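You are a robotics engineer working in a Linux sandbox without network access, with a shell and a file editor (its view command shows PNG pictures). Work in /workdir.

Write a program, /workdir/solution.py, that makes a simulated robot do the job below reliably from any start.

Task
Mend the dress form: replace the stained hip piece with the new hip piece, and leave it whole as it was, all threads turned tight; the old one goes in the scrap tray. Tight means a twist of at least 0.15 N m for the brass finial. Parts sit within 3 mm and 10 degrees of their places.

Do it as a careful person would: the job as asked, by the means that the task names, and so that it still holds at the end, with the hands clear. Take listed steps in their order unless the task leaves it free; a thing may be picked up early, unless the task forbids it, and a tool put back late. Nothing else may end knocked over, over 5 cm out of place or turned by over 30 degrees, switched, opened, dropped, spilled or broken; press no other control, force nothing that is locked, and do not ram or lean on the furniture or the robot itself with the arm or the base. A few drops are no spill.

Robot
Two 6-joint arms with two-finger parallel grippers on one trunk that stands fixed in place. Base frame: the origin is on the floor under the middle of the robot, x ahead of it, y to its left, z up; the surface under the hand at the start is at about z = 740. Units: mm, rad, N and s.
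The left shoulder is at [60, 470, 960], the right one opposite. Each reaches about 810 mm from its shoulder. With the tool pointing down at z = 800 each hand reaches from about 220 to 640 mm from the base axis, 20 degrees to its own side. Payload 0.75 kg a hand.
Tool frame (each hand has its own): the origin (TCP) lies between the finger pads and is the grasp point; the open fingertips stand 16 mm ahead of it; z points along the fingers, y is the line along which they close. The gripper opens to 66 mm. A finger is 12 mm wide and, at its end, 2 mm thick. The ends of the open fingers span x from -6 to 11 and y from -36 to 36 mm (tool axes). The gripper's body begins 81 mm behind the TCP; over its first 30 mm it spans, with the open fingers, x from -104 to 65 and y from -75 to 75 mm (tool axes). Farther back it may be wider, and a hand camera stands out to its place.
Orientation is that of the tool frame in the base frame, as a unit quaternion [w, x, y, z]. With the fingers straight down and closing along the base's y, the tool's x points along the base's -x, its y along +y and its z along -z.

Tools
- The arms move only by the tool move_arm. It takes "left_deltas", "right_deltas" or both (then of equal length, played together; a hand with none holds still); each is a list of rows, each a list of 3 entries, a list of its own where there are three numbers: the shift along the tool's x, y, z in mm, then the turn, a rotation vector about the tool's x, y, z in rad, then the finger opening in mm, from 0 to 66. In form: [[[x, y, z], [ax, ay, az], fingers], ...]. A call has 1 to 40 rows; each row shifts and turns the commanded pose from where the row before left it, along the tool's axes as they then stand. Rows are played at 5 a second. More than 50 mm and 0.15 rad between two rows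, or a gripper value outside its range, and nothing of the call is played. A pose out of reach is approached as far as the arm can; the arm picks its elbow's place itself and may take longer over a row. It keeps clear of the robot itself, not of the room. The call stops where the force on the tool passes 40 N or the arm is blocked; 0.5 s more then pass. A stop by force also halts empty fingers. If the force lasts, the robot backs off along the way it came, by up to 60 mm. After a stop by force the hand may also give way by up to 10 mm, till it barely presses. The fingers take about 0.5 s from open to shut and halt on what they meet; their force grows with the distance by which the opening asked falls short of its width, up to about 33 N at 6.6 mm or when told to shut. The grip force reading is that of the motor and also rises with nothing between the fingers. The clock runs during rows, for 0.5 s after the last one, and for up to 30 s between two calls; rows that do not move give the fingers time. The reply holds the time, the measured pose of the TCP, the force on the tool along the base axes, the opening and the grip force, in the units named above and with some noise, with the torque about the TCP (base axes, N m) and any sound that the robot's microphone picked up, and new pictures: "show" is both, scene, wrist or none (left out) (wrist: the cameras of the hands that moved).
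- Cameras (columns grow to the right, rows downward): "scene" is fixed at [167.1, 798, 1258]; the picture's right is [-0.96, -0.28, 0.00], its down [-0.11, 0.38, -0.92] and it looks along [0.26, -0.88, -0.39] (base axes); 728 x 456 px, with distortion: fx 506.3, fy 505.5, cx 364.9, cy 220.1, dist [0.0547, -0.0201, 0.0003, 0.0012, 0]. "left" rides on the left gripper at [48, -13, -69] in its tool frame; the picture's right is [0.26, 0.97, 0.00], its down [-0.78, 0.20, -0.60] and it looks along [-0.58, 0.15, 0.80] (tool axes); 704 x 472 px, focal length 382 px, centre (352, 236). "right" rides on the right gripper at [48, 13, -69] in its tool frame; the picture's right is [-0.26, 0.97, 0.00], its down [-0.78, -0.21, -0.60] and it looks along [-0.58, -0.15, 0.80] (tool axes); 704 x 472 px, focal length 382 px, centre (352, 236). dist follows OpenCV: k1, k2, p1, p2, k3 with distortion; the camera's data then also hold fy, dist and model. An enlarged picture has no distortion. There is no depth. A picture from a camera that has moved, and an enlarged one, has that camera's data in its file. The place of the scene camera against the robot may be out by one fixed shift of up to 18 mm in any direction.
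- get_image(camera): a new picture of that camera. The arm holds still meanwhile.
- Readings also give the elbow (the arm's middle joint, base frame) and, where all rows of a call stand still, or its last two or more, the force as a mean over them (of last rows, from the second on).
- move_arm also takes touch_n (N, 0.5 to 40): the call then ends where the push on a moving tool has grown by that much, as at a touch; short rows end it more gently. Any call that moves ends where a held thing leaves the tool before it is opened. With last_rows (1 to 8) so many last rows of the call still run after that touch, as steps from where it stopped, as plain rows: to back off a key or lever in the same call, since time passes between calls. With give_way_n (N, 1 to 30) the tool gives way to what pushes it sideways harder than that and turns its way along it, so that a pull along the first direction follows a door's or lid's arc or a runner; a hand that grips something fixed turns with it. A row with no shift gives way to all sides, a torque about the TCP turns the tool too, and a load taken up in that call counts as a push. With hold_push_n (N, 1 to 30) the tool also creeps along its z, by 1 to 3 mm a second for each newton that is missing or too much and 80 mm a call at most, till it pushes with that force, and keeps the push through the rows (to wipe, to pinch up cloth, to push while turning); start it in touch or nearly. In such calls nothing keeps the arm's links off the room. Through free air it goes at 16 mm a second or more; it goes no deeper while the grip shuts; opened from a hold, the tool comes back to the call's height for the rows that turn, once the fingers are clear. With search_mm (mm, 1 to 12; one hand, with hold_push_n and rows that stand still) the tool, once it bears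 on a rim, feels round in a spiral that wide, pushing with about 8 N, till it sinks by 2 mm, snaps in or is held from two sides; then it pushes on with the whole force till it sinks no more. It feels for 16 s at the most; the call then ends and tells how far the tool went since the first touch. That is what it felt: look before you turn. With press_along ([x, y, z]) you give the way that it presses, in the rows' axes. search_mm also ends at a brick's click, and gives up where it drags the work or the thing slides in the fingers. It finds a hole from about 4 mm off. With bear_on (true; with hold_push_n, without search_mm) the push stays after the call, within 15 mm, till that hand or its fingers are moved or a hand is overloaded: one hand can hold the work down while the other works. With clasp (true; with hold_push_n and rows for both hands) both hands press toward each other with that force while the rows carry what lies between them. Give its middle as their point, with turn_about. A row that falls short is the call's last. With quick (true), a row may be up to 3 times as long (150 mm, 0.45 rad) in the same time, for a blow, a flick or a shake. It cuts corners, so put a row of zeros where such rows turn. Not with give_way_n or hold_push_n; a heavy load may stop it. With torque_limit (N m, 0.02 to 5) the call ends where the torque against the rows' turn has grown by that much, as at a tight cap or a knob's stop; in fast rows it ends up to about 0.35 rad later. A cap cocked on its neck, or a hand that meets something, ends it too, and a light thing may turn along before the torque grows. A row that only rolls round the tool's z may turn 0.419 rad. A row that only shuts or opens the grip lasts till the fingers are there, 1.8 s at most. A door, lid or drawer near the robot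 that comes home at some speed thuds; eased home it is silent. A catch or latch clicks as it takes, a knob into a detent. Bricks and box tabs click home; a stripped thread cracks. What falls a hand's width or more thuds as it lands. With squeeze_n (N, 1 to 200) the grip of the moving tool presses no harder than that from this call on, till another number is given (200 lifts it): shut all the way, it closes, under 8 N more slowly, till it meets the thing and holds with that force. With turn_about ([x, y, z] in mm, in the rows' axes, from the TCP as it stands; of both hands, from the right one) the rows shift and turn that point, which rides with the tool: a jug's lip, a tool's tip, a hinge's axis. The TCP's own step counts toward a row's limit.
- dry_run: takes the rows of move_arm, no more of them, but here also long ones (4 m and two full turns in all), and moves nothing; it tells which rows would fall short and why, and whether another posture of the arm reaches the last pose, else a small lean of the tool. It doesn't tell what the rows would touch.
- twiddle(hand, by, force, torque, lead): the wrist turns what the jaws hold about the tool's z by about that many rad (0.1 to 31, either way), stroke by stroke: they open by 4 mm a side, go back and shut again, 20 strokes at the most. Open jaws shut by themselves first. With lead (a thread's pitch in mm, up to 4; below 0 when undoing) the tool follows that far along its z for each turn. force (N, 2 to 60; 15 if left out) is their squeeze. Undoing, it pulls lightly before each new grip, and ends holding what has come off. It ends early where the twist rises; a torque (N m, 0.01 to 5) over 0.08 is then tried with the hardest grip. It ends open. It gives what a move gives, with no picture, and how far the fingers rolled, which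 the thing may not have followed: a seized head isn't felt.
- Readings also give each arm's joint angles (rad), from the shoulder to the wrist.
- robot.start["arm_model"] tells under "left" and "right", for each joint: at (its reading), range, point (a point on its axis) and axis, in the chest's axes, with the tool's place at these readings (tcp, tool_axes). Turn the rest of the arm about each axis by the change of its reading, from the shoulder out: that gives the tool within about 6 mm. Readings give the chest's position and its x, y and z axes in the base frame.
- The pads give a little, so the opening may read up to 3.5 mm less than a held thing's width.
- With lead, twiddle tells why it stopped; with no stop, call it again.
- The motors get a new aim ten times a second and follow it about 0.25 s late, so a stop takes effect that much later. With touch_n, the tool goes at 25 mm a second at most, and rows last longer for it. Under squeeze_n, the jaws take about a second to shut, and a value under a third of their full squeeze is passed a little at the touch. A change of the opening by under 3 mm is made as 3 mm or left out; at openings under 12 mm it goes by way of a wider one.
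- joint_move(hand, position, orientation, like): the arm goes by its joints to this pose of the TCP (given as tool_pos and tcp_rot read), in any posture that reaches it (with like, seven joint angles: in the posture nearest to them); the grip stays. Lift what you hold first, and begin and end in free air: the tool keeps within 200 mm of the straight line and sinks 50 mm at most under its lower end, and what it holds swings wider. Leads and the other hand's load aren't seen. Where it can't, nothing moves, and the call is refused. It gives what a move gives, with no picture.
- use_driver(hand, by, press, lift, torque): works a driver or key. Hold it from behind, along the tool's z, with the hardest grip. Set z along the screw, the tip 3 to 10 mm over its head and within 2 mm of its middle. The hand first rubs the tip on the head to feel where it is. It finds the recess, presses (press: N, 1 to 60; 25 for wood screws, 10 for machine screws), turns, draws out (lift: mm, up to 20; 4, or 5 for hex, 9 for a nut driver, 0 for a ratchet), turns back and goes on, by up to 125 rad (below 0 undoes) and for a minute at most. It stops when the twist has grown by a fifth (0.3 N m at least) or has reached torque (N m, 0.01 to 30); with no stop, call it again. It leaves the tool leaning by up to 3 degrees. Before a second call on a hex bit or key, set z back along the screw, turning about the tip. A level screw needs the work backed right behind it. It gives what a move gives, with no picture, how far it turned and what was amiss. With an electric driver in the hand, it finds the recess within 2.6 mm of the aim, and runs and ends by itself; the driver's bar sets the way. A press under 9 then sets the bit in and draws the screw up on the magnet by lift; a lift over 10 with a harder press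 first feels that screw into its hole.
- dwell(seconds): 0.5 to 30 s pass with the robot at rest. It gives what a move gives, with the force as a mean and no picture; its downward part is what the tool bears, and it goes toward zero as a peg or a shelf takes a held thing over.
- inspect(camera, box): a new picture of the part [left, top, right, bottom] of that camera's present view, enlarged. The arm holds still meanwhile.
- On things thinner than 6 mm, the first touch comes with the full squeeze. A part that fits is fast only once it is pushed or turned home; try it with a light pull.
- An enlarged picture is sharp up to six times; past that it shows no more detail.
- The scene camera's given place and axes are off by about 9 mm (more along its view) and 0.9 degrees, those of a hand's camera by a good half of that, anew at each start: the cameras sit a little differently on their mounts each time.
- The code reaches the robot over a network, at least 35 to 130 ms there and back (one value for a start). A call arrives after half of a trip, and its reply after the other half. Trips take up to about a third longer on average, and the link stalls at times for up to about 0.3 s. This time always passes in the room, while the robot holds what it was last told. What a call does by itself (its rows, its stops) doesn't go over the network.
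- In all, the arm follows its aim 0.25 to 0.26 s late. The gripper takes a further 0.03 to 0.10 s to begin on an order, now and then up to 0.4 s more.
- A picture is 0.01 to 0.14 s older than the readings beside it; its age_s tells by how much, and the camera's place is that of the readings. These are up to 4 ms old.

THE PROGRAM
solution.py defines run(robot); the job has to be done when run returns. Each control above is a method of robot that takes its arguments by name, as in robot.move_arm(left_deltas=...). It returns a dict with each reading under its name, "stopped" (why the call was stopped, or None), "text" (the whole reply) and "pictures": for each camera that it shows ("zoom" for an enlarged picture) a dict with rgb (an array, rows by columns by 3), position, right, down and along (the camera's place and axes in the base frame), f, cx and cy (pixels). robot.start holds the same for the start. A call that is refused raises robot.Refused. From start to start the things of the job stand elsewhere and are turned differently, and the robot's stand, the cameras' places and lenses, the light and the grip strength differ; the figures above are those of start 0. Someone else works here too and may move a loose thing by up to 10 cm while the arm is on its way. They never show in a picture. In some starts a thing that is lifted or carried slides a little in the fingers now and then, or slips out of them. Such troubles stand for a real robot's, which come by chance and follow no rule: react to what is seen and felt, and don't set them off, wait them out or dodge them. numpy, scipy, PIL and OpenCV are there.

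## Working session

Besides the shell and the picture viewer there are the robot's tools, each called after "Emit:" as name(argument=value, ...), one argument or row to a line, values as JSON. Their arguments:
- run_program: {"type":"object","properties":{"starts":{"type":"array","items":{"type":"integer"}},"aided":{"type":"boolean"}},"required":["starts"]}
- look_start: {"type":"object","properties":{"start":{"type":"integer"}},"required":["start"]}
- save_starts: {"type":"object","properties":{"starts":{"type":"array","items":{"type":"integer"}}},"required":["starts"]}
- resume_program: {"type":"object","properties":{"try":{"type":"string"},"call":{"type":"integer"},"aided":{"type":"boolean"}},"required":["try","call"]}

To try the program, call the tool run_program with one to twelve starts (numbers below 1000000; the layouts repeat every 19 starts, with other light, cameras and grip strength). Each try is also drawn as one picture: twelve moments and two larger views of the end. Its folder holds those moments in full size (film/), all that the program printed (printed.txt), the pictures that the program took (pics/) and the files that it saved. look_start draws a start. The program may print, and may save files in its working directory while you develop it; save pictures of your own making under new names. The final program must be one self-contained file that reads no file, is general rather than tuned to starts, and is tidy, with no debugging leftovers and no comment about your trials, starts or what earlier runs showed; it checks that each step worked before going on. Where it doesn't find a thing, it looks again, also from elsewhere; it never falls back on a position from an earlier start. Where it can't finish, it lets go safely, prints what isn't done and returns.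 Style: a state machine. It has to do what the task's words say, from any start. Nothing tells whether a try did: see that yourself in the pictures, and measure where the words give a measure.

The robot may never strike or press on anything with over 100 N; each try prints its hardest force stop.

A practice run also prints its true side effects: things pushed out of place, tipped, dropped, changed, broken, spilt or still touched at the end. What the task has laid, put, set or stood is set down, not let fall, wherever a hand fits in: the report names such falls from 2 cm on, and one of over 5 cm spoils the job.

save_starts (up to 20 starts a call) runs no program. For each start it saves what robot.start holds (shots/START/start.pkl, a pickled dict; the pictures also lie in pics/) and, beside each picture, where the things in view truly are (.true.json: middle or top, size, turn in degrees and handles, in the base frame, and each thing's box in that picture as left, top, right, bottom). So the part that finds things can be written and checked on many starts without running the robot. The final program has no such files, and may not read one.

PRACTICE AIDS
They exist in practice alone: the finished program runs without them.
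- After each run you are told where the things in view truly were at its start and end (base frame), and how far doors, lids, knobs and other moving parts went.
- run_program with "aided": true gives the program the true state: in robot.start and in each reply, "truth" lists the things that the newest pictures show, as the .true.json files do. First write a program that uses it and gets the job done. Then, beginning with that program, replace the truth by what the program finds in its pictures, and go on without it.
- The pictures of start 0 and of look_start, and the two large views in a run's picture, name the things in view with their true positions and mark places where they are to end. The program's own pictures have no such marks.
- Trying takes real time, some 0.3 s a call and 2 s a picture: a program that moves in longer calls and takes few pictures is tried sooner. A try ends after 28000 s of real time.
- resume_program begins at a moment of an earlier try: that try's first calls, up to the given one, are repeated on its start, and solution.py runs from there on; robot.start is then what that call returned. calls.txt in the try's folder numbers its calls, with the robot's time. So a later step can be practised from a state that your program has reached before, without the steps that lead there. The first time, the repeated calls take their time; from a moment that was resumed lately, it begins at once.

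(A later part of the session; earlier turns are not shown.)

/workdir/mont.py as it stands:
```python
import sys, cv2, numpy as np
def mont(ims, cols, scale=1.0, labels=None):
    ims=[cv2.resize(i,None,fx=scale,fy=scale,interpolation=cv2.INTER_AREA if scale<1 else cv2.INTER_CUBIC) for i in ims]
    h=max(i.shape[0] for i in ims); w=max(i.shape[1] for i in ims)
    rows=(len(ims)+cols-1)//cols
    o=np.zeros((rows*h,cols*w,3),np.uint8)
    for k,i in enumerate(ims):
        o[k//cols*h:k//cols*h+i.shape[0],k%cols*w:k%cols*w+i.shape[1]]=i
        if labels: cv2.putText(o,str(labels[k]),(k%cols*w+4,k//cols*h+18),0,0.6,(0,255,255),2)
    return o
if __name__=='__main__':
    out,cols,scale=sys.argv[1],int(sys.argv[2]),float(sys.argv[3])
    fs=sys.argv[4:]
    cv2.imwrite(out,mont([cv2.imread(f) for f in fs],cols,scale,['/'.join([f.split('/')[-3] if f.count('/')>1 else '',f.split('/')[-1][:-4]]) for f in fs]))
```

View /workdir/v/a.jpg

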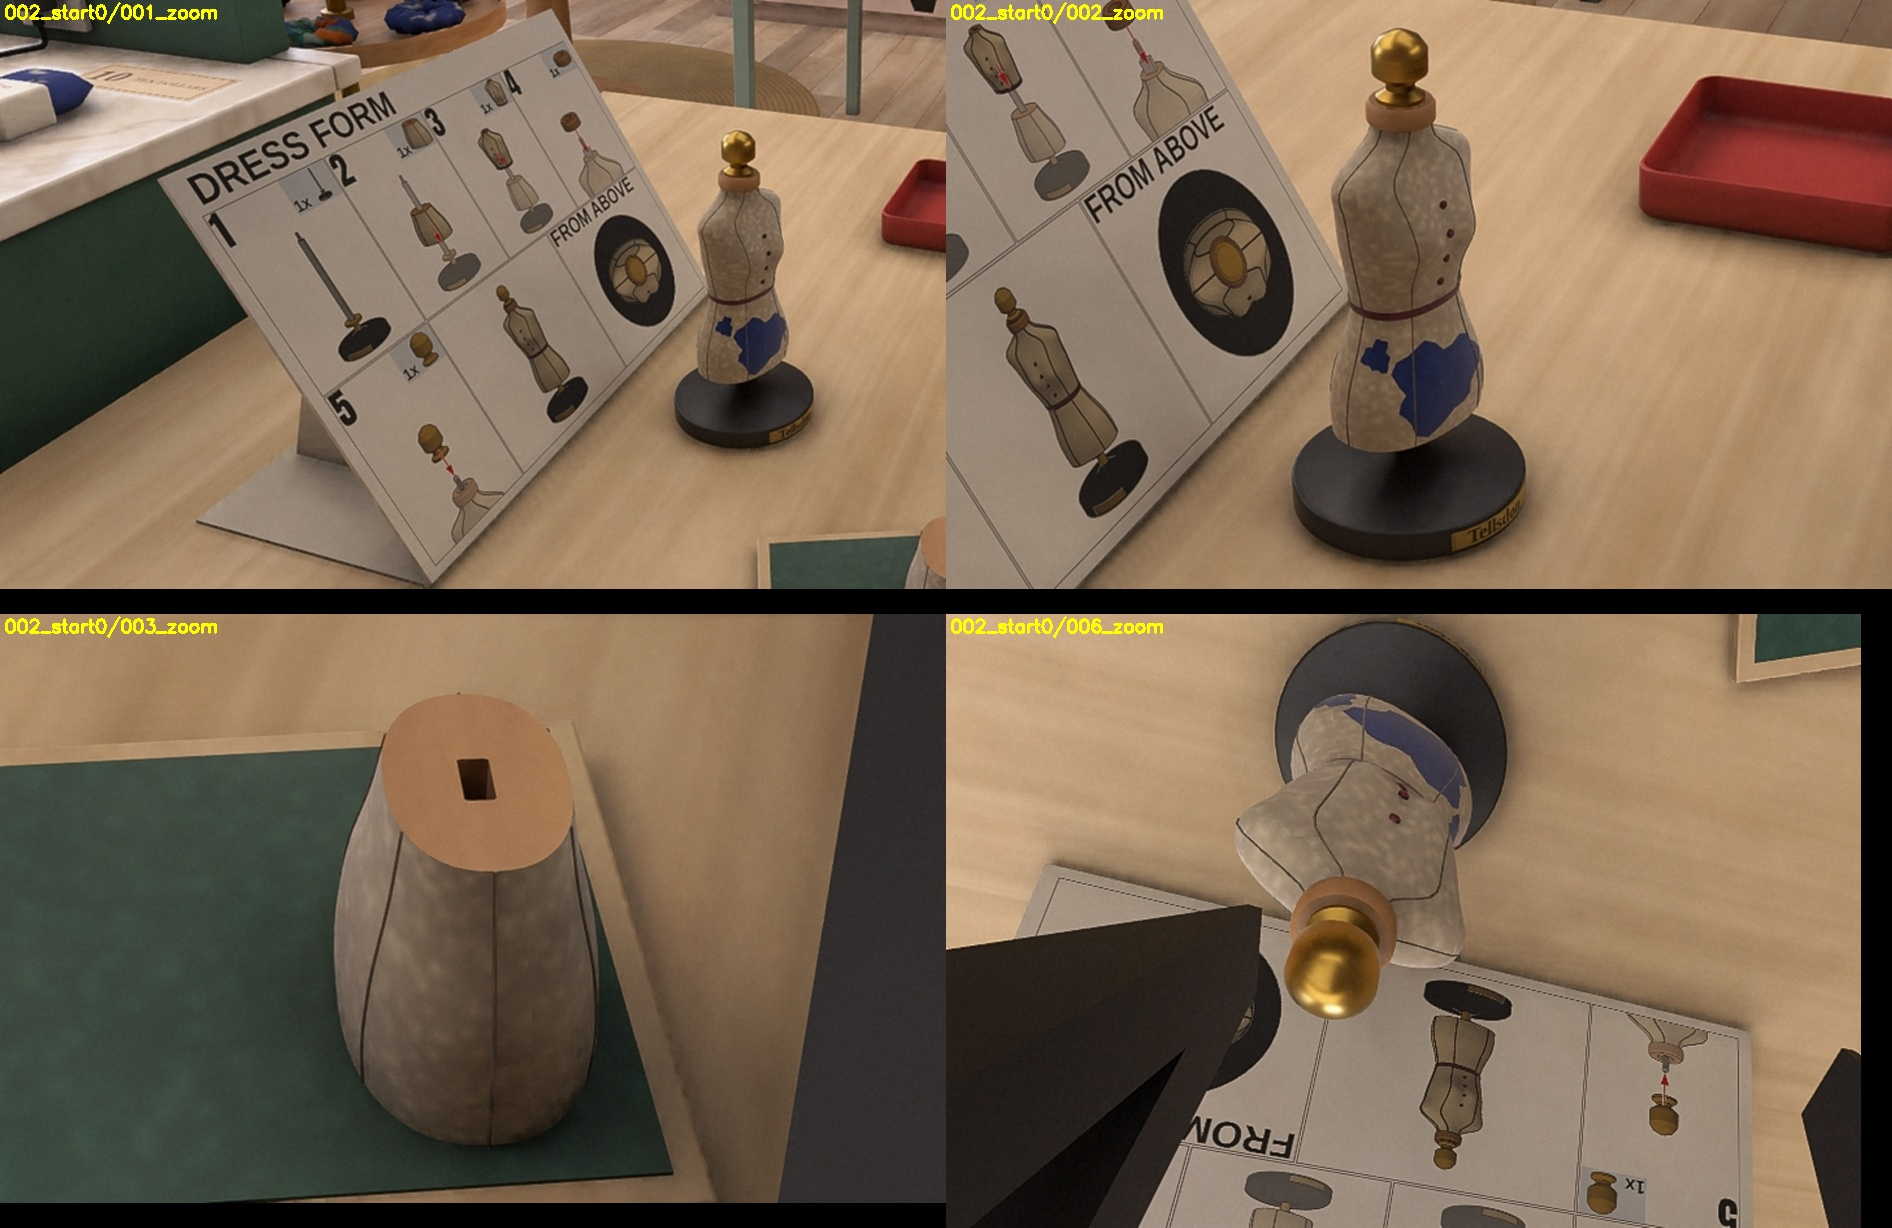

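View /workdir/v/b.jpg

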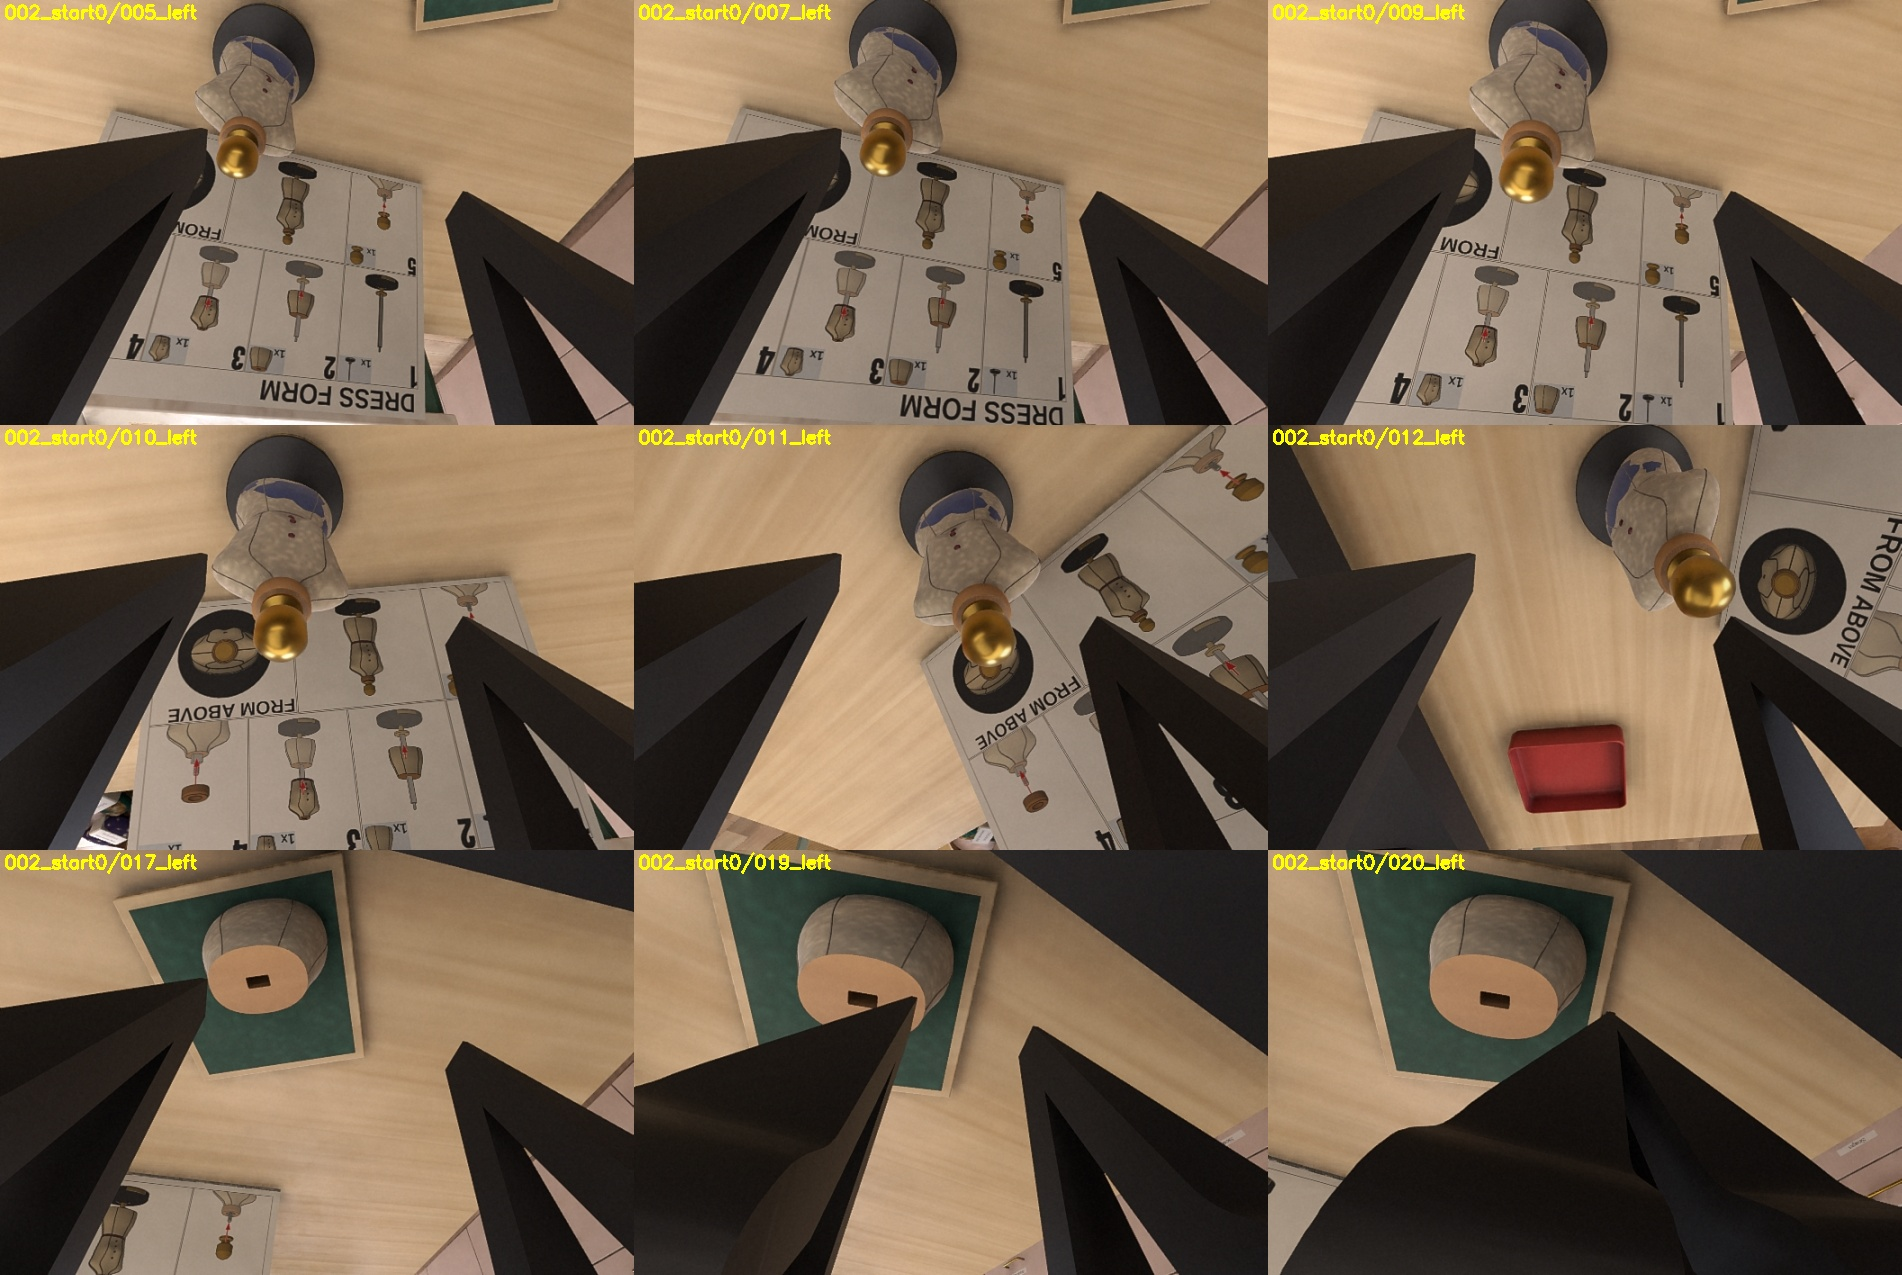

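```bash
cd /workdir
python3 - <<'E'
import pickle,numpy as np
from scipy.spatial.transform import Rotation as Rot
np.set_printoptions(precision=3,suppress=True,linewidth=150)
def fk(m,q):
    R=np.eye(3);t=np.zeros(3)
    for i in range(7):
        a=np.array(m['axis'][i]);p=np.array(m['point'][i])
        if not a.any(): continue
        Ri=Rot.from_rotvec(a/np.linalg.norm(a)*(q[i]-m['at'][i])).as_matrix()
        t=t+R@(p-Ri@p);R=R@Ri
    return R@np.array(m['tcp'])+t+[0,0,960],R@np.array(m['tool_axes']).T
for k in (0,5,8):
    s=pickle.load(open(f'shots/{k}/start.pkl','rb'))
    for h in ('left','right'):
        m=s['arm_model'][h]
        # zero configuration
        R=np.eye(3);t=np.zeros(3);P=[];A=[]
        for i in range(7):
            a=np.array(m['axis'][i]);p=np.array(m['point'][i])
            if not a.any(): continue
            P.append(R@p+t);A.append(R@a)
            Ri=Rot.from_rotvec(a/np.linalg.norm(a)*(0-m['at'][i])).as_matrix()
            t=t+R@(p-Ri@p);R=R@Ri
        print(k,h);print(np.c_[P,A]);print(fk(m,np.zeros(7)))
s=pickle.load(open(f'shots/0/start.pkl','rb'))
L=pickle.load(open('runs/002_start0/log.pkl','rb'))
for r in L:
    p,R=fk(s['arm_model']['left'],r['left_joint angles'])
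    print(p-r['left_tool_pos'])
E
```

```text
0 left
[[ 60.    470.    -48.1     0.      0.     -1.   ]
 [ 60.    470.      0.     -0.      1.      0.   ]
 [119.525 470.014 299.976  -0.      1.     -0.   ]
 [119.527 469.981 499.966  -0.     -0.     -1.   ]
 [119.536 470.072 599.987  -0.      1.     -0.   ]
 [119.596 470.014 704.708  -0.      0.     -1.   ]]
(array([ 119.484,  469.975, 1759.724]), array([[ 1.   ,  0.001, -0.001],
       [-0.001,  1.   ,  0.   ],
       [ 0.001, -0.   ,  1.   ]]))
0 right
[[  60.    -470.     -48.       0.       0.       1.   ]
 [  60.    -470.       0.      -0.       1.       0.   ]
 [ 119.535 -470.012  299.948   -0.       1.       0.   ]
 [ 119.519 -470.043  500.003   -0.      -0.       1.   ]
 [ 119.456 -470.015  600.023   -0.       1.      -0.   ]
 [ 119.515 -469.994  704.848   -0.      -0.       1.   ]]
(array([ 119.38 , -469.92 , 1759.767]), array([[ 1.   , -0.001, -0.001],
       [ 0.001,  1.   , -0.   ],
       [ 0.001,  0.   ,  1.   ]]))
5 left
[[ 60.    470.    -48.1     0.      0.     -1.   ]
 [ 60.    470.      0.     -0.      1.      0.   ]
 [119.568 470.031 300.038  -0.      1.     -0.   ]
 [119.669 469.968 500.053  -0.      0.     -1.   ]
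 [119.658 470.    599.992  -0.      1.     -0.   ]
 [119.695 469.982 704.717  -0.      0.     -1.   ]]
(array([ 119.566,  469.945, 1759.736]), array([[ 1.   ,  0.001, -0.001],
       [-0.001,  1.   , -0.   ],
       [ 0.001,  0.   ,  1.   ]]))
5 right
[[  60.    -470.     -48.       0.       0.       1.   ]
 [  60.    -470.       0.      -0.       1.       0.   ]
 [ 119.602 -469.995  299.993   -0.       1.      -0.   ]
 [ 119.57  -470.06   499.988    0.      -0.       1.   ]
 [ 119.647 -469.98   599.949   -0.       1.       0.   ]
 [ 119.631 -470.027  704.672    0.       0.       1.   ]]
(array([ 119.591, -470.008, 1759.693]), array([[ 1.   , -0.001, -0.001],
       [ 0.001,  1.   , -0.   ],
       [ 0.001, -0.   ,  1.   ]]))
8 left
[[ 60.    470.    -48.1     0.      0.     -1.   ]
 [ 60.    470.      0.     -0.      1.      0.   ]
 [119.466 469.998 299.966  -0.      1.     -0.   ]
 [119.445 470.038 500.061   0.      0.     -1.   ]
 [119.38  470.026 600.076  -0.      1.      0.   ]
 [119.422 469.938 704.812   0.      0.     -1.   ]]
(array([ 119.356,  469.958, 1759.843]), array([[ 1.   ,  0.001, -0.001],
       [-0.001,  1.   , -0.   ],
       [ 0.001,  0.   ,  1.   ]]))
8 right
[[  60.    -470.     -48.       0.       0.       1.   ]
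 [  60.    -470.       0.      -0.       1.       0.   ]
 [ 119.566 -470.048  299.968   -0.       1.       0.   ]
 [ 119.521 -469.986  499.928   -0.       0.       1.   ]
 [ 119.466 -470.043  599.969   -0.       1.       0.   ]
 [ 119.414 -469.958  704.794    0.      -0.       1.   ]]
(array([ 119.288, -469.96 , 1759.716]), array([[ 1.   , -0.001, -0.001],
       [ 0.001,  1.   , -0.   ],
       [ 0.001,  0.   ,  1.   ]]))
[-0.007  0.268  0.134]
[-0.096  0.047 -0.153]
[-0.291 -0.091 -0.163]
[-0.31   0.05  -0.035]
[0.383 0.651 0.103]
[ 0.024  0.495 -0.673]
[-0.007  0.148  0.139]
[ 0.065 -0.248 -0.453]
[0.541 0.131 0.133]
[-0.135  0.063 -0.066]
[ 0.13  -0.055  0.04 ]
[ 0.19  -0.071 -0.02 ]
[ 0.36  -0.21  -0.109]
```

```bash
cd /workdir; mkdir -p dev; cat > dev/kin.py <<'E'
import numpy as np
from scipy.spatial.transform import Rotation as Rot
SH={'left':np.array([60,470,960.]),'right':np.array([60,-470,960.])}
SG={'left':np.array([-1,1,1,-1,1,-1.]),'right':np.ones(6)}
LO=np.array([-3.05433,-1.81514,0.03491,-3.05433,-1.8326,-3.05433]);HI=np.array([3.05433,1.22173,3.10669,3.05433,2.19911,3.05433])
def q2R(q): return Rot.from_quat([q[1],q[2],q[3],q[0]]).as_matrix()
def R2q(R): q=Rot.from_matrix(R).as_quat(); return [float(q[3]),float(q[0]),float(q[1]),float(q[2])]
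def rz(a): c,s=np.cos(a),np.sin(a); return np.array([[c,-s,0],[s,c,0],[0,0,1.]])
def ry(a): c,s=np.cos(a),np.sin(a); return np.array([[c,0,s],[0,1.,0],[-s,0,c]])
def rx(a): c,s=np.cos(a),np.sin(a); return np.array([[1.,0,0],[0,c,-s],[0,s,c]])
def ex(v): return Rot.from_rotvec(v).as_matrix()
def lg(R): return Rot.from_matrix(R).as_rotvec()
def aim(az,dip,roll=0):
    "tool pointing to azimuth az, dip below horizontal (deg); roll 0: camera below"
    return rz(np.radians(az))@ry(np.radians(90+dip))@rz(np.radians(roll))
def chain(h,q):
    p0=SH[h];R1=rz(q[0]);R2=R1@ry(q[1]);p3=p0+R2@[59.55,0,300.];R3=R2@ry(q[2]);R4=R3@rz(q[3]);p5=p3+300*R3[:,2];R5=R4@ry(q[4]);R6=R5@rz(q[5])
    P=np.array([p0,p0,p3,p5,p5,p5]);A=np.array([[0,0,1.],R1[:,1],R1[:,1],R3[:,2],R4[:,1],R5[:,2]])
    return p5+199.75*R6[:,2],R6,P,A,(R1,R2,R3,R4,R5,R6)
def fk(h,q): return chain(h,q)[:2]
def wrap(a): return (a+np.pi)%(2*np.pi)-np.pi
def ik(h,p,R,like=None):
    w=p-199.75*R[:,2]-SH[h]; q1=np.arctan2(w[1],w[0]); d=np.hypot(w[0],w[1]); D=np.linalg.norm(w)
    L1=np.hypot(59.55,300);o=np.arctan2(59.55,300)
    c=(D*D-L1*L1-9e4)/(2*L1*300)
    if abs(c)>1: return None
    e=np.arccos(c); q3=e+o
    q2=np.arctan2(d,w[2])-np.arctan2(300*np.sin(e),L1+300*np.cos(e))-o
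    M=(rz(q1)@ry(q2+q3)).T@R
    q5=np.arccos(np.clip(M[2,2],-1,1));q4=np.arctan2(M[1,2],M[0,2]);q6=np.arctan2(M[2,1],-M[2,0])
    S=[np.array([q1,q2,q3,q4,q5,q6]),np.array([q1,q2,q3,wrap(q4+np.pi),-q5,wrap(q6+np.pi)])]
    if like is None: return S[0]
    return min(S,key=lambda s:np.abs(s-like).sum())
def ok(q,m=0.05): return q is not None and (q>LO+m).all() and (q<HI-m).all()
def qread(r,h): return np.array(r[h+'_joint angles'])[[0,1,3,4,5,6]]*SG[h]
def pose(r,h): return np.array(r[h+'_tool_pos'],float),q2R(r[h+'_tcp_rot'])
def rows(p0,R0,p1,R1,op,step=30,ang=0.12):
    rv=lg(R0.T@R1)
    n=int(max(1,np.ceil(np.linalg.norm(p1-p0)/step),np.ceil(np.linalg.norm(rv)/ang)))
    out=[];R=R0
    for i in range(n):
        out.append([list(map(float,R.T@((p1-p0)/n))),list(map(float,rv/n)),op]); R=R@ex(rv/n)
    return out
def jrows(h,q0,q1,op,step=30,ang=0.12):
    n=1
    while True:
        P=[fk(h,q0+(q1-q0)*i/n) for i in range(n+1)]
        out=[[list(map(float,a[1].T@(b[0]-a[0]))),list(map(float,lg(a[1].T@b[1]))),op] for a,b in zip(P,P[1:])]
        if all(np.linalg.norm(o[0])<step and np.linalg.norm(o[1])<ang for o in out) and np.abs(q1-q0).max()/n<0.2: return out
        n+=1
E
cat > solution.py <<'E'
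import sys; sys.path.insert(0,'/workdir/dev')
from kin import *
import pickle
LOG=[]
def run(robot):
    rng=np.random.default_rng(1)
    r=robot.start
    T={t['name']:t for t in r['truth']}
    F=np.array(T['dress form stand']['centre'],float)
    def safe(h,q):
        p,R=fk(h,q)
        pts=[p+R@np.array(v) for v in [(0,40,16),(0,-40,16),(65,75,-81),(65,-75,-81),(-104,75,-81),(-104,-75,-81),(65,0,-81),(-104,0,-81),(0,0,-81),(0,0,-200),(65,0,-150),(-104,0,-150)]]
        for x in pts:
            if x[2]<850 or (x[0]<220 and x[2]<900): return False
            if np.hypot(*(x-F)[:2])<110 and x[2]<1010: return False
            if x[0]>F[0]+120 and x[2]<1040: return False
            if (x[1] if h=='left' else -x[1])<-230: return False
        return True
    def goq(h,q,show='wrist'):
        nonlocal r
        q0=ik(h,*pose(r,h),like=qread(r,h))
        rr=jrows(h,q0,q,66,40,0.14)+[[[0,0,0],[0,0,0],66]]
        while rr:
            r=robot.move_arm(**{h+'_deltas':rr[:40]},show=show if len(rr)<=40 else 'none'); rr=rr[40:]
        r['hand']=h; r['goal']=q
        print(h,q.round(2),(qread(r,h)-q).round(3),r['stopped'],r[h+'_force'],r['time_s'],[k for k in r if 'reach' in k])
        LOG.append(r)
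    park={h:ik(h,np.array([300,s*520,1100.]),aim(0,80)) for h,s in (('left',1),('right',-1))}
    goq('right',park['right'])
    for h,s in (('left',1),('right',-1)):
        n=0
        while n<60:
            q0=qread(r,h)
            p=np.array([rng.uniform(230,520),s*rng.uniform(-120,400),rng.uniform(860,1120)])
            az=np.degrees(np.arctan2(*(p-SH[h])[1::-1]))+rng.uniform(-60,60)
            R=aim(az,rng.uniform(10,100),rng.uniform(-30,30) if n%4 else rng.uniform(-120,120))
            q=ik(h,p,R)
            if not ok(q,0.15) or q[2]<0.5 or q[4]<0.3 or abs(q[3])>1.7: continue
            c=p+R@[48,0,-69]; al=R@[-0.6,0,0.8]
            tg=F+[150,0,0]-c
            if al@tg/np.linalg.norm(tg)<0.8: continue
            if not all(safe(h,q0+(q-q0)*t) for t in np.linspace(0.1,1,12)): continue
            goq(h,q); n+=1
        q0=qread(r,h); mid=q0.copy(); mid[1]-=0.3
        goq(h,mid); goq(h,park[h])
    pickle.dump((robot.start,LOG),open('log.pkl','wb'))
E
```

```text
(no output)
```

Emit:
run_program(
  starts=[0],
  aided=true,
)

```text
start 0: the program ran to its end; ended at 336 s after 125 calls; force stops 0; side effects: none; picture: runs/003_start0/film.png
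truly, at the start (base frame, mm): dress form stand middle [465.0, 86.0, 851.0], turned -110.0 degrees; new hip piece middle [253.0, 279.0, 783.0], turned -70.0 degrees; bust piece middle [463.0, 86.0, 894.0], turned -110.0 degrees; oak neck ring middle [465.0, 86.0, 943.0], turned -110.0 degrees; brass finial middle [465.0, 86.0, 964.0], turned -110.0 degrees; stained hip piece middle [465.0, 86.0, 819.0], turned -110.0 degrees; form scrap top [357.0, -320.0, 744.0], turned -91.0 degrees; spare part board middle [293.0, 277.0, 746.0], turned -68.0 degrees; scrap tray middle [357.0, -320.0, 757.0], turned -91.0 degrees
truly, at the end (base frame, mm): dress form stand middle [465.0, 86.0, 851.0], turned -110.0 degrees; new hip piece middle [253.0, 279.0, 783.0], turned -70.0 degrees; bust piece middle [463.0, 86.0, 894.0], turned -110.0 degrees; oak neck ring middle [465.0, 86.0, 943.0], turned -110.0 degrees; brass finial middle [465.0, 86.0, 964.0], turned -110.0 degrees; stained hip piece middle [465.0, 86.0, 819.0], turned -110.0 degrees; form scrap top [357.0, -320.0, 744.0], turned -91.0 degrees; scrap tray middle [357.0, -320.0, 757.0], turned -91.0 degrees; spare part board middle [293.0, 277.0, 746.0], turned -68.0 degrees
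right [ 0.54  0.39  0.87 -0.02  1.78  0.45] [ 0.001 -0.002 -0.02   0.01   0.016 -0.014] None [-3.6, -2.4, -2.7] 283.1 []
right [ 0.47  0.1   1.33  0.17  1.61 -1.5 ] [ 0.004  0.018 -0.013 -0.006 -0.006  0.017] None [2.3, 2.1, 2.4] 286.7 []
right [ 0.34 -0.59  2.48  0.52  0.71 -0.52] [-0.015 -0.01   0.     0.021  0.013 -0.04 ] None [1.7, 0.2, 1.2] 289.9 []
right [ 1.35  0.05  1.71 -0.52  1.05  0.41] [-0.009  0.002  0.004 -0.     0.008 -0.002] None [0.5, -3.2, -0.7] 292.7 []
right [ 1.   -0.39  2.44 -0.36  0.89  1.02] [ 0.016  0.015 -0.015 -0.002 -0.005  0.006] None [0.1, 1.7, 0.0] 294.9 []
right [0.52 0.01 1.47 0.03 1.72 0.19] [-0.019 -0.017  0.028  0.011 -0.014 -0.003] None [-2.9, -0.8, -1.2] 296.8 []
right [ 0.79 -0.08  2.34  0.26  0.51 -0.46] [-0.006  0.006 -0.01  -0.018  0.012  0.015] None [2.0, 0.9, -0.9] 299.2 []
right [ 0.89 -0.3   2.14  0.12  0.7   1.1 ] [-0.003 -0.007  0.022  0.006 -0.007 -0.022] None [0.8, 0.4, -1.0] 302.0 []
right [ 1.45  0.68  0.95 -0.76  1.32  0.93] [ 0.     0.01  -0.043  0.002  0.023 -0.014] None [-0.4, -4.6, -0.9] 304.7 []
right [ 0.82  0.37  1.45 -0.2   1.07  0.3 ] [ 0.002  0.023 -0.019  0.008  0.001 -0.004] None [1.7, 3.1, -0.1] 307.1 []
right [ 0.72  0.72  0.71  0.39  1.46 -0.62] [ 0.003 -0.023  0.013 -0.008  0.004 -0.001] None [-4.6, -3.6, -2.5] 309.5 []
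right [ 1.14 -0.07  1.78 -0.23  1.23  1.55] [-0.017  0.01  -0.003  0.009 -0.012 -0.019] None [1.4, 3.5, 0.4] 313.1 []
right [ 0.83  0.19  1.49 -0.05  1.33  0.66] [ 0.    -0.018  0.02   0.004 -0.001  0.008] None [-2.7, -2.1, -1.3] 314.8 []
right [ 1.   -0.23  2.42 -0.51  0.6   0.94] [-0.008  0.015 -0.014 -0.004 -0.002 -0.007] None [2.3, 1.2, -0.3] 316.6 []
right [ 1.19  0.51  1.5  -0.35  0.76  1.2 ] [ 0.002 -0.01   0.013 -0.007 -0.001 -0.003] None [-1.4, -3.1, 0.3] 318.8 []
right [ 0.06 -0.16  1.96  0.57  1.14 -0.79] [-0.001  0.01   0.018  0.024 -0.009 -0.017] None [3.2, 0.9, 0.1] 322.5 []
right [ 0.3   0.27  2.02  1.67  1.07 -1.8 ] [-0.007 -0.011 -0.007 -0.015 -0.002  0.013] None [0.1, -0.1, 1.4] 324.9 []
right [ 1.4   0.64  0.58 -0.5   1.46  0.66] [ 0.007  0.008  0.009 -0.006  0.    -0.002] None [-0.4, -5.6, -2.3] 329.5 []
right [ 0.95 -0.1   1.64 -0.08  1.2   0.69] [ 0.003  0.005  0.006  0.004 -0.009  0.008] None [0.3, 2.4, 1.4] 331.7 []
right [ 0.96 -0.39  1.65 -0.08  1.19  0.7 ] [ 0.    -0.007  0.007 -0.003  0.004  0.004] None [0.5, 0.2, 0.5] 333.2 []
right [-0.24 -0.48  1.91  0.04  1.55 -0.24] [-0.025  0.012 -0.007  0.031 -0.    -0.019] None [1.2, -0.6, 1.8] 336.2 []
```

```bash
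cd /workdir; cat > dev/sfm.py <<'E'
import sys; sys.path.insert(0,'/workdir/dev')
from kin import *
import pickle,cv2,scipy.sparse as sp,scipy.sparse.linalg as spl
np.set_printoptions(precision=3,suppress=True,linewidth=170)
def camR(p): 
    U,_,V=np.linalg.svd(np.array([p['right'],p['down'],p['along']]).T); return U@V
def build(run):
    S,L=pickle.load(open(run+'/log.pkl','rb'))
    V=[(r['hand'],r,r['pictures'][r['hand']]) for r in L if r['pictures']]
    mask={}
    for h in ('left','right'):
        g=np.percentile([cv2.cvtColor(p['rgb'],cv2.COLOR_RGB2GRAY) for hh,r,p in V if hh==h],80,axis=0)
        mask[h]=cv2.erode((g>85).astype(np.uint8),np.ones((13,13),np.uint8))
    sift=cv2.SIFT_create(1500,contrastThreshold=0.02,enable_precise_upscale=True)
    K=[]
    for h,r,p in V:
        k,d=sift.detectAndCompute(cv2.cvtColor(p['rgb'],cv2.COLOR_RGB2GRAY),mask[h])
        d=np.sqrt(d/d.sum(1,keepdims=True)); K.append((np.array([x.pt for x in k]),d))
    C=np.array([p['position'] for h,r,p in V]);R=np.array([camR(p) for h,r,p in V])
    par={}
    def find(a):
        while par.setdefault(a,a)!=a: par[a]=par[par[a]]; a=par[a]
        return a
    Km=np.array([[382,0,352],[0,382,236],[0,0,1.]])
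    for i in range(len(V)):
        for j in range(i):
            if np.linalg.norm(C[i]-C[j])>300: continue
            s=K[i][1]@K[j][1].T; b=s.argmax(1); s2=np.partition(s,-2,axis=1)[:,-2:]
            dd=np.sqrt(np.maximum(2-2*s2,0)); g=(dd[:,1]<0.72*dd[:,0])&(s.argmax(0)[b]==np.arange(len(b)))
            a=np.nonzero(g)[0];b=b[g]
            if len(a)<25: continue
            E,inl=cv2.findEssentialMat(K[i][0][a],K[j][0][b],Km,cv2.USAC_ACCURATE,0.999,0.8)
            if inl is None or inl.sum()<25: continue
            for x,y in zip(a[inl.ravel()>0],b[inl.ravel()>0]): par[find((i,x))]=find((j,y))
    tr={}
    for a in list(par): tr.setdefault(find(a),[]).append(a)
    tr=[t for t in tr.values() if len(t)>=3 and len(set(i for i,_ in t))==len(t)]
    ci=np.array([i for t in tr for i,_ in t]);pi=np.array([n for n,t in enumerate(tr) for _ in t]);uv=np.array([K[i][0][k] for t in tr for i,k in t])
    return S,V,C,R,ci,pi,uv
def skew(v):
    z=np.zeros(len(v)); return np.stack([np.stack([z,-v[:,2],v[:,1]],1),np.stack([v[:,2],z,-v[:,0]],1),np.stack([-v[:,1],v[:,0],z],1)],1)
def ba(V,C0,R0,ci,pi,uv):
    C=C0.copy();R=R0.copy();n=len(C);m=pi.max()+1
    hi=np.array([h=='right' for h,_,_ in V]).astype(int)
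    I=np.array([[382,351.5,235.5,0.]]*2)
    d=np.c_[(uv-[352,236])/382,np.ones(len(uv))];d=np.einsum('nij,nj->ni',R[ci],d);d/=np.linalg.norm(d,axis=1,keepdims=True)
    M=np.eye(3)-d[:,:,None]*d[:,None,:]+0.002*np.eye(3)
    A=np.zeros((m,3,3));b=np.zeros((m,3));np.add.at(A,pi,M);np.add.at(b,pi,np.einsum('nij,nj->ni',M,C[ci]+d*600));X=np.linalg.solve(A,b[...,None])[...,0]
    for it in range(45):
        x=np.einsum('nji,nj->ni',R[ci],X[pi]-C[ci]);z=np.maximum(x[:,2],30);u=x[:,:2]/z[:,None];ii=I[hi[ci]];r2=(u**2).sum(1,keepdims=True)
        e=ii[:,:1]*u*(1+ii[:,3:]*r2)+ii[:,1:3]-uv;en=np.linalg.norm(e,axis=1);s=max(0.5,20*0.8**it);w=np.sqrt(1/(1+(en/s)**2))/0.3*(x[:,2]>30)
        D=np.zeros((len(u),2,3));D[:,0,0]=D[:,1,1]=ii[:,0]/z;D[:,:,2]=-ii[:,:1]*u/z[:,None]
        JX=D@R[ci].transpose(0,2,1);JR=JX@skew(X[pi]-C[ci]);JI=np.zeros((len(u),2,4));JI[:,:,0]=u;JI[:,0,1]=JI[:,1,2]=1;JI[:,:,3]=382*u*r2
        Jc=np.concatenate([-JX,JR,JI],2)*w[:,None,None];JX=JX*w[:,None,None];e=e*w[:,None]
        cols=np.c_[6*ci[:,None]+np.arange(6),6*n+4*hi[ci][:,None]+np.arange(4)]
        rws=np.arange(2*len(u)).reshape(-1,2,1)
        Jc=sp.csr_matrix((Jc.ravel(),(np.broadcast_to(rws,Jc.shape).ravel(),np.broadcast_to(cols[:,None,:],Jc.shape).ravel())),shape=(2*len(u),6*n+8))
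        Jx=sp.csr_matrix((JX.ravel(),(np.broadcast_to(rws,JX.shape).ravel(),np.broadcast_to(3*pi[:,None,None]+np.arange(3),JX.shape).ravel())),shape=(2*len(u),3*m))
        Hx=np.zeros((m,3,3));np.add.at(Hx,pi,JX.transpose(0,2,1)@JX);Hi=sp.block_diag(list(np.linalg.inv(Hx+1e-5*np.eye(3))),format='csr')
        pw=np.r_[np.tile([1/10]*3+[1/0.1]*3,n),np.tile([1/5,1/3,1/3,1/0.02] if it>20 else [1e3]*3+[1e5],2)]**2
        pr=np.r_[np.c_[C-C0,lg(R@R0.transpose(0,2,1))].ravel(),(I-[382,351.5,235.5,0]).ravel()]
        W=Jc.T@Jx;gc=Jc.T@e.ravel()+pw*pr;gx=Jx.T@e.ravel()
        Hs=(Jc.T@Jc-W@Hi@W.T).toarray()+np.diag(pw)
        dc=-np.linalg.solve(Hs,gc-W@(Hi@gx));dx=-Hi@(gx+W.T@dc)
        X+=dx.reshape(-1,3);dd=dc[:6*n].reshape(-1,6);C+=dd[:,:3];R=ex(dd[:,3:])@R;I+=dc[6*n:].reshape(2,4)
    print('med err',np.median(en),(en<1).mean(),I)
    return C,R,X,en,np.sqrt(np.diag(np.linalg.inv(Hs)))[:6*n].reshape(-1,6)
if __name__=='__main__':
    run=sys.argv[1]
    S,V,C0,R0,ci,pi,uv=build(run);print(len(V),pi.max(),len(ci))
    C,R,X,en,sd=ba(V,C0,R0,ci,pi,uv)
    cnt=np.bincount(ci[en<1],minlength=len(V))
    for h,r,p in V: r['pictures']={}
    pickle.dump(dict(V=[(h,r) for h,r,p in V],C0=C0,R0=R0,C=C,R=R,X=X,cnt=cnt,ci=ci,pi=pi,en=en,uv=uv),open(run+'/sfm.pkl','wb'))
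    for i in range(0,len(V),4): print(V[i][0],cnt[i],C[i]-C0[i],np.degrees(lg(R[i]@R0[i].T)),np.degrees(lg(pose(V[i][1],V[i][0])[1].T@R[i]@R0[i].T@pose(V[i][1],V[i][0])[1])))
E
time python3 dev/sfm.py runs/003_start0
```

```text
125 3633 22794
med err 0.22964751995473814 0.8989646398174959 [[381.78  351.483 235.493  -0.001]
 [381.859 351.476 235.494  -0.   ]]
right 0 [0. 0. 0.] [0. 0. 0.] [-0. -0.  0.]
left 157 [ 0.878  0.339 -5.025] [ 3.139 -2.039 -2.16 ] [-2.622 -0.72   3.359]
left 140 [-2.424  3.954 -0.045] [ 4.608 -0.066 -0.963] [-3.379  2.205  2.425]
left 272 [ 2.615 -5.476 -2.123] [ 2.104 -2.553 -2.208] [ 0.319 -1.877  3.492]
left 321 [-3.082 -3.    -0.584] [ 4.656  0.323 -1.549] [-0.262  4.316  2.343]
left 129 [-5.178  2.72   0.266] [ 4.4   -0.772 -0.554] [-1.291  4.242  0.776]
left 119 [-1.124 -1.787 -4.468] [ 2.916 -2.485 -1.161] [-3.325  0.658  2.131]
left 136 [ 0.674 -1.462 -7.203] [ 3.446 -1.861 -0.827] [-3.422 -1.699  1.193]
left 119 [-2.009  1.809 -0.205] [ 4.557 -0.007 -0.618] [-3.742  2.456  1.051]
left 325 [-0.26  -0.117 -0.051] [ 4.765 -0.069 -1.076] [-0.818  3.638  3.156]
left 243 [-0.087  0.001 -2.693] [ 4.186 -1.375 -1.084] [-3.055  2.116  2.604]
left 98 [-1.107 -1.811 -5.431] [ 3.158 -2.014 -2.349] [-2.078  0.892  3.8  ]
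left 129 [-6.232  0.83  -4.883] [ 3.963 -0.464 -2.879] [-0.592  3.954  2.867]
left 184 [-7.063 -3.707 -4.174] [ 3.47  -0.473 -3.465] [0.595 3.597 3.313]
left 225 [-1.594 -5.993 -2.08 ] [ 3.872 -0.841 -2.887] [0.646 2.087 4.389]
left 192 [ 2.656  0.225 -3.594] [ 2.969 -2.033 -2.354] [-1.828 -1.258  3.683]
right 58 [-0.576  5.188  2.112] [ 0.634  0.008 -1.192] [ 0.105 -0.446  1.27 ]
right 52 [0.276 6.966 3.52 ] [ 2.323 -1.481 -0.799] [-0.38  -1.807  2.195]
right 295 [-1.05   3.706  5.171] [ 2.494 -0.925 -1.031] [ 0.176 -1.802  2.204]
right 26 [3.422 4.396 2.548] [ 0.818 -0.477 -1.405] [ 0.149 -0.575  1.586]
right 146 [1.064 0.348 3.331] [ 1.213 -0.883 -1.529] [-0.196 -1.131  1.809]
right 41 [4.013 0.048 2.211] [ 0.425  0.055 -1.549] [ 0.058 -0.124  1.601]
right 88 [-0.485  0.418  3.978] [ 0.237  0.194 -1.224] [ 0.145 -0.282  1.222]
right 148 [1.676 2.228 6.346] [ 0.217 -0.644 -1.855] [ 0.272 -0.778  1.795]
right 43 [-2.358  3.277 -1.274] [ 0.106 -0.274 -1.706] [ 0.455 -0.179  1.66 ]
right 66 [ 3.142 -0.596  4.749] [-0.42  -0.593 -1.479] [ 0.485 -0.58   1.464]
right 21 [6.028 0.168 3.902] [-0.196 -0.006 -2.032] [ 0.41  -0.068  1.998]
right 0 [0. 0. 0.] [0. 0. 0.] [ 0.  0. -0.]
right 317 [-3.986  5.975  8.006] [ 1.962 -0.967 -1.648] [ 0.489 -1.223  2.401]
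right 132 [3.351 0.329 3.64 ] [-0.11  -0.373 -1.589] [ 0.377 -0.416  1.537]
right 323 [0.799 0.433 1.488] [1.55  1.744 1.036] [-1.897 -0.505  1.632]
right 0 [0. 0. 0.] [0. 0. 0.] [-0. -0.  0.]
real	0m23.781s
user	0m35.150s
sys	0m1.611s
```

```bash
cd /workdir; cat > dev/fit1.py <<'E'
import sys; sys.path.insert(0,'/workdir/dev')
from kin import *
import pickle
from scipy.optimize import least_squares
np.set_printoptions(precision=3,suppress=True,linewidth=170)
D=pickle.load(open(sys.argv[1]+'/sfm.pkl','rb'))
def grav(h,q):
    p,R,P,A,Rs=chain(h,q)
    ms=[(0.8,2,(P[1]+P[2])/2),(0.5,3,P[2]+100*Rs[2][:,2]),(0.4,4,P[2]+260*Rs[2][:,2]),(0.1,5,P[3]+50*R[:,2]),(0.8,6,p-110*R[:,2]-10*R[:,0])]
    return np.array([sum(A[j]@np.cross(c-P[j],[0,0,-9.81e-3*m]) for m,k,c in ms if k>j) for j in range(6)])
for h in ('left','right'):
    idx=[i for i,(hh,r) in enumerate(D['V']) if hh==h and D['cnt'][i]>70]
    Q=[];M=[];DQ=[]
    for i in idx:
        r=D['V'][i][1];p,R=pose(r,h);q=ik(h,p,R,qread(r,h));Q.append(q);M.append((R.T@(D['C0'][i]-p),lg(R.T@D['R0'][i])))
        DQ.append(q-qread(D['V'][i-1][1],h))
    Q=np.array(Q);DQ=np.array(DQ);m0=np.mean(M,0);print(h,len(idx),m0,np.std(M,0))
    G=np.array([grav(h,q) for q in Q])
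    feats={'off':np.ones_like(Q),'grav':G,'sgn':np.tanh(G/0.02),'dir':np.sign(DQ),'lin':Q-Q.mean(0),'sin':np.sin(Q),'cos':np.cos(Q),'sin2':np.sin(2*Q),'cos2':np.cos(2*Q)}
    for use in (['off'],['off','grav'],['off','grav','sgn'],['off','grav','dir'],['off','grav','lin'],['off','grav','sgn','dir','lin'],['off','grav','sin','cos'],['off','grav','sgn','dir','sin','cos','sin2','cos2']):
        def res(x):
            out=[]
            dq=sum(feats[u]*x[13+6*k:19+6*k] for k,u in enumerate(use))
            for n,i in enumerate(idx):
                p,R=fk(h,Q[n]+dq[n]);c=p+R@(m0[0]+x[7:10]*100);Rc=R@ex(x[10:13])@ex(m0[1])
                Rw=ex(x[3:6]);c=(1+x[6])*Rw@(c-[400,0,900])+[400,0,900]+x[:3]*100;Rc=Rw@Rc
                out.append(np.r_[D['C'][i]-c,np.degrees(lg(D['R'][i]@Rc.T))*5])
            return np.r_[np.ravel(out),x*3]
        s=least_squares(res,np.zeros(13+6*len(use)),loss='soft_l1')
        e=res(s.x)[:6*len(idx)].reshape(-1,6)/[1,1,1,5,5,5]
        print(use,'rms',e.std(0),'mad',np.median(np.abs(e),0)*1.48)
        if len(use) in(2,5): print(' world',s.x[:3]*100,np.degrees(s.x[3:6]),s.x[6],'mount',s.x[7:10]*100,np.degrees(s.x[10:13]));print(np.degrees(s.x[13:].reshape(-1,6)))
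E
time python3 dev/fit1.py runs/003_start0
```

```text
left 52 [[ 47.073 -12.493 -69.75 ]
 [ -0.543  -0.419   1.264]] [[0.383 0.517 0.321]
 [0.001 0.001 0.001]]
['off'] rms [0.256 0.217 0.206 0.044 0.063 0.058] mad [0.158 0.2   0.184 0.048 0.063 0.055]
['off', 'grav'] rms [0.25  0.211 0.194 0.042 0.066 0.058] mad [0.142 0.203 0.185 0.046 0.064 0.055]
 world [-1.223  1.303 -4.48 ] [1.187 0.304 0.127] 0.01675762097873221 mount [-0.966 -3.606 10.055] [0.003 0.175 0.716]
[[-0.746 -0.172 -0.125  3.223  0.615 -0.321]
 [ 0.    -0.007 -0.003  0.039 -0.016 -0.049]]
['off', 'grav', 'sgn'] rms [0.248 0.213 0.192 0.042 0.065 0.057] mad [0.13  0.222 0.18  0.045 0.067 0.055]
['off', 'grav', 'dir'] rms [0.246 0.208 0.195 0.04  0.065 0.058] mad [0.145 0.192 0.194 0.046 0.066 0.055]
['off', 'grav', 'lin'] rms [0.247 0.214 0.19  0.043 0.063 0.057] mad [0.147 0.217 0.178 0.045 0.06  0.049]
['off', 'grav', 'sgn', 'dir', 'lin'] rms [0.239 0.21  0.191 0.042 0.062 0.057] mad [0.138 0.197 0.157 0.035 0.063 0.059]
 world [-0.999  0.997 -4.697] [1.188 0.304 0.128] 0.017440863398375923 mount [-1.011 -3.585  9.943] [0.004 0.168 0.714]
[[-0.748 -0.164  0.05   3.221  0.607 -0.32 ]
 [-0.     0.017 -0.046  0.05  -0.008  0.856]
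 [ 0.    -0.164  0.05   0.011  0.001 -0.046]
 [-0.006 -0.005 -0.007 -0.002 -0.015  0.001]
 [ 0.009 -0.183 -0.043  0.025  0.035  0.01 ]]
['off', 'grav', 'sin', 'cos'] rms [0.252 0.213 0.187 0.043 0.063 0.054] mad [0.124 0.22  0.168 0.048 0.063 0.046]
['off', 'grav', 'sgn', 'dir', 'sin', 'cos', 'sin2', 'cos2'] rms [0.244 0.198 0.187 0.041 0.062 0.054] mad [0.138 0.215 0.165 0.039 0.061 0.052]
right 41 [[ 47.712  12.425 -69.529]
 [ -0.448  -0.582   1.759]] [[0.256 0.194 0.153]
 [0.001 0.001 0.001]]
['off'] rms [0.273 0.226 0.2   0.048 0.051 0.053] mad [0.243 0.207 0.16  0.045 0.055 0.051]
['off', 'grav'] rms [0.268 0.229 0.194 0.047 0.051 0.053] mad [0.224 0.236 0.174 0.039 0.057 0.062]
 world [ 3.158  4.608 -1.047] [0.94  0.088 0.138] 0.01662622472438866 mount [-3.643  0.472 -2.8  ] [ 0.248 -0.452  0.916]
[[ 0.488  0.106 -0.262 -0.882  1.005  1.305]
 [ 0.    -0.003 -0.015  0.023  0.064 -0.052]]
['off', 'grav', 'sgn'] rms [0.269 0.228 0.194 0.046 0.05  0.053] mad [0.229 0.239 0.169 0.044 0.052 0.058]
['off', 'grav', 'dir'] rms [0.261 0.227 0.197 0.046 0.049 0.053] mad [0.189 0.249 0.183 0.042 0.057 0.051]
['off', 'grav', 'lin'] rms [0.265 0.223 0.185 0.047 0.05  0.054] mad [0.216 0.245 0.208 0.048 0.059 0.057]
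['off', 'grav', 'sgn', 'dir', 'lin'] rms [0.261 0.224 0.189 0.045 0.048 0.052] mad [0.185 0.233 0.197 0.043 0.062 0.047]
 world [ 3.316  4.835 -1.285] [0.933 0.098 0.14 ] 0.017123995166122095 mount [-3.654  0.48  -2.882] [ 0.251 -0.45   0.917]
[[ 0.488  0.076 -0.064 -0.881  0.997  1.308]
 [-0.    -0.018 -0.035  0.059  0.045 -0.885]
 [ 0.     0.076 -0.064 -0.027 -0.005  0.028]
 [ 0.004 -0.002 -0.009 -0.013 -0.008 -0.014]
 [ 0.003  0.054 -0.051  0.011 -0.019  0.019]]
['off', 'grav', 'sin', 'cos'] rms [0.258 0.224 0.183 0.047 0.051 0.053] mad [0.21  0.235 0.196 0.046 0.057 0.05 ]
['off', 'grav', 'sgn', 'dir', 'sin', 'cos', 'sin2', 'cos2'] rms [0.249 0.222 0.185 0.04  0.046 0.051] mad [0.176 0.249 0.171 0.037 0.051 0.051]
real	0m33.847s
user	0m46.360s
sys	0m0.064s
```

```bash
cd /workdir
cat > solution.py <<'E'
import sys; sys.path.insert(0,'/workdir/dev')
from kin import *
import pickle
np.set_printoptions(precision=1,suppress=True,linewidth=170)
LOG=[]
def run(robot):
    for h,s in (('left',1),('right',-1)):
        p=np.array([400,s*250,1080.]);R=aim(-s*20,30)
        r=robot.joint_move(hand=h,position=p.tolist(),orientation=R2q(R))
        qc=ik(h,p,R)
        def note(tag):
            q=ik(h,*pose(r,h),qc)
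            LOG.append((h,tag,qc.copy(),r))
            print(h,tag,round(r['time_s'],1),'err mrad',(q-qc)*1e3,'F',r[h+'_force'],r[h+'_wrist_torque'],r['stopped'])
        print(r['text'])
        note('jm')
        def mv(dq,tag):
            nonlocal r,qc
            r=robot.move_arm(**{h+'_deltas':jrows(h,qc,qc+dq,66)},show='none');qc=qc+dq;note(tag)
        for t in (1,2,5,10): r=robot.dwell(seconds=t);note('dwell')
        for j in range(6):
            e=np.eye(6)[j]
            mv(0.08*e,f'j{j}+'); r=robot.dwell(seconds=1);note('dwell')
            for k in range(8): mv(-0.005*e,f'j{j}-')
            mv(-0.04*e,f'j{j}--'); r=robot.dwell(seconds=1);note('dwell');r=robot.dwell(seconds=4);note('dwell')
    pickle.dump((robot.start,LOG),open('log.pkl','wb'))
E
```

```text
(no output)
```

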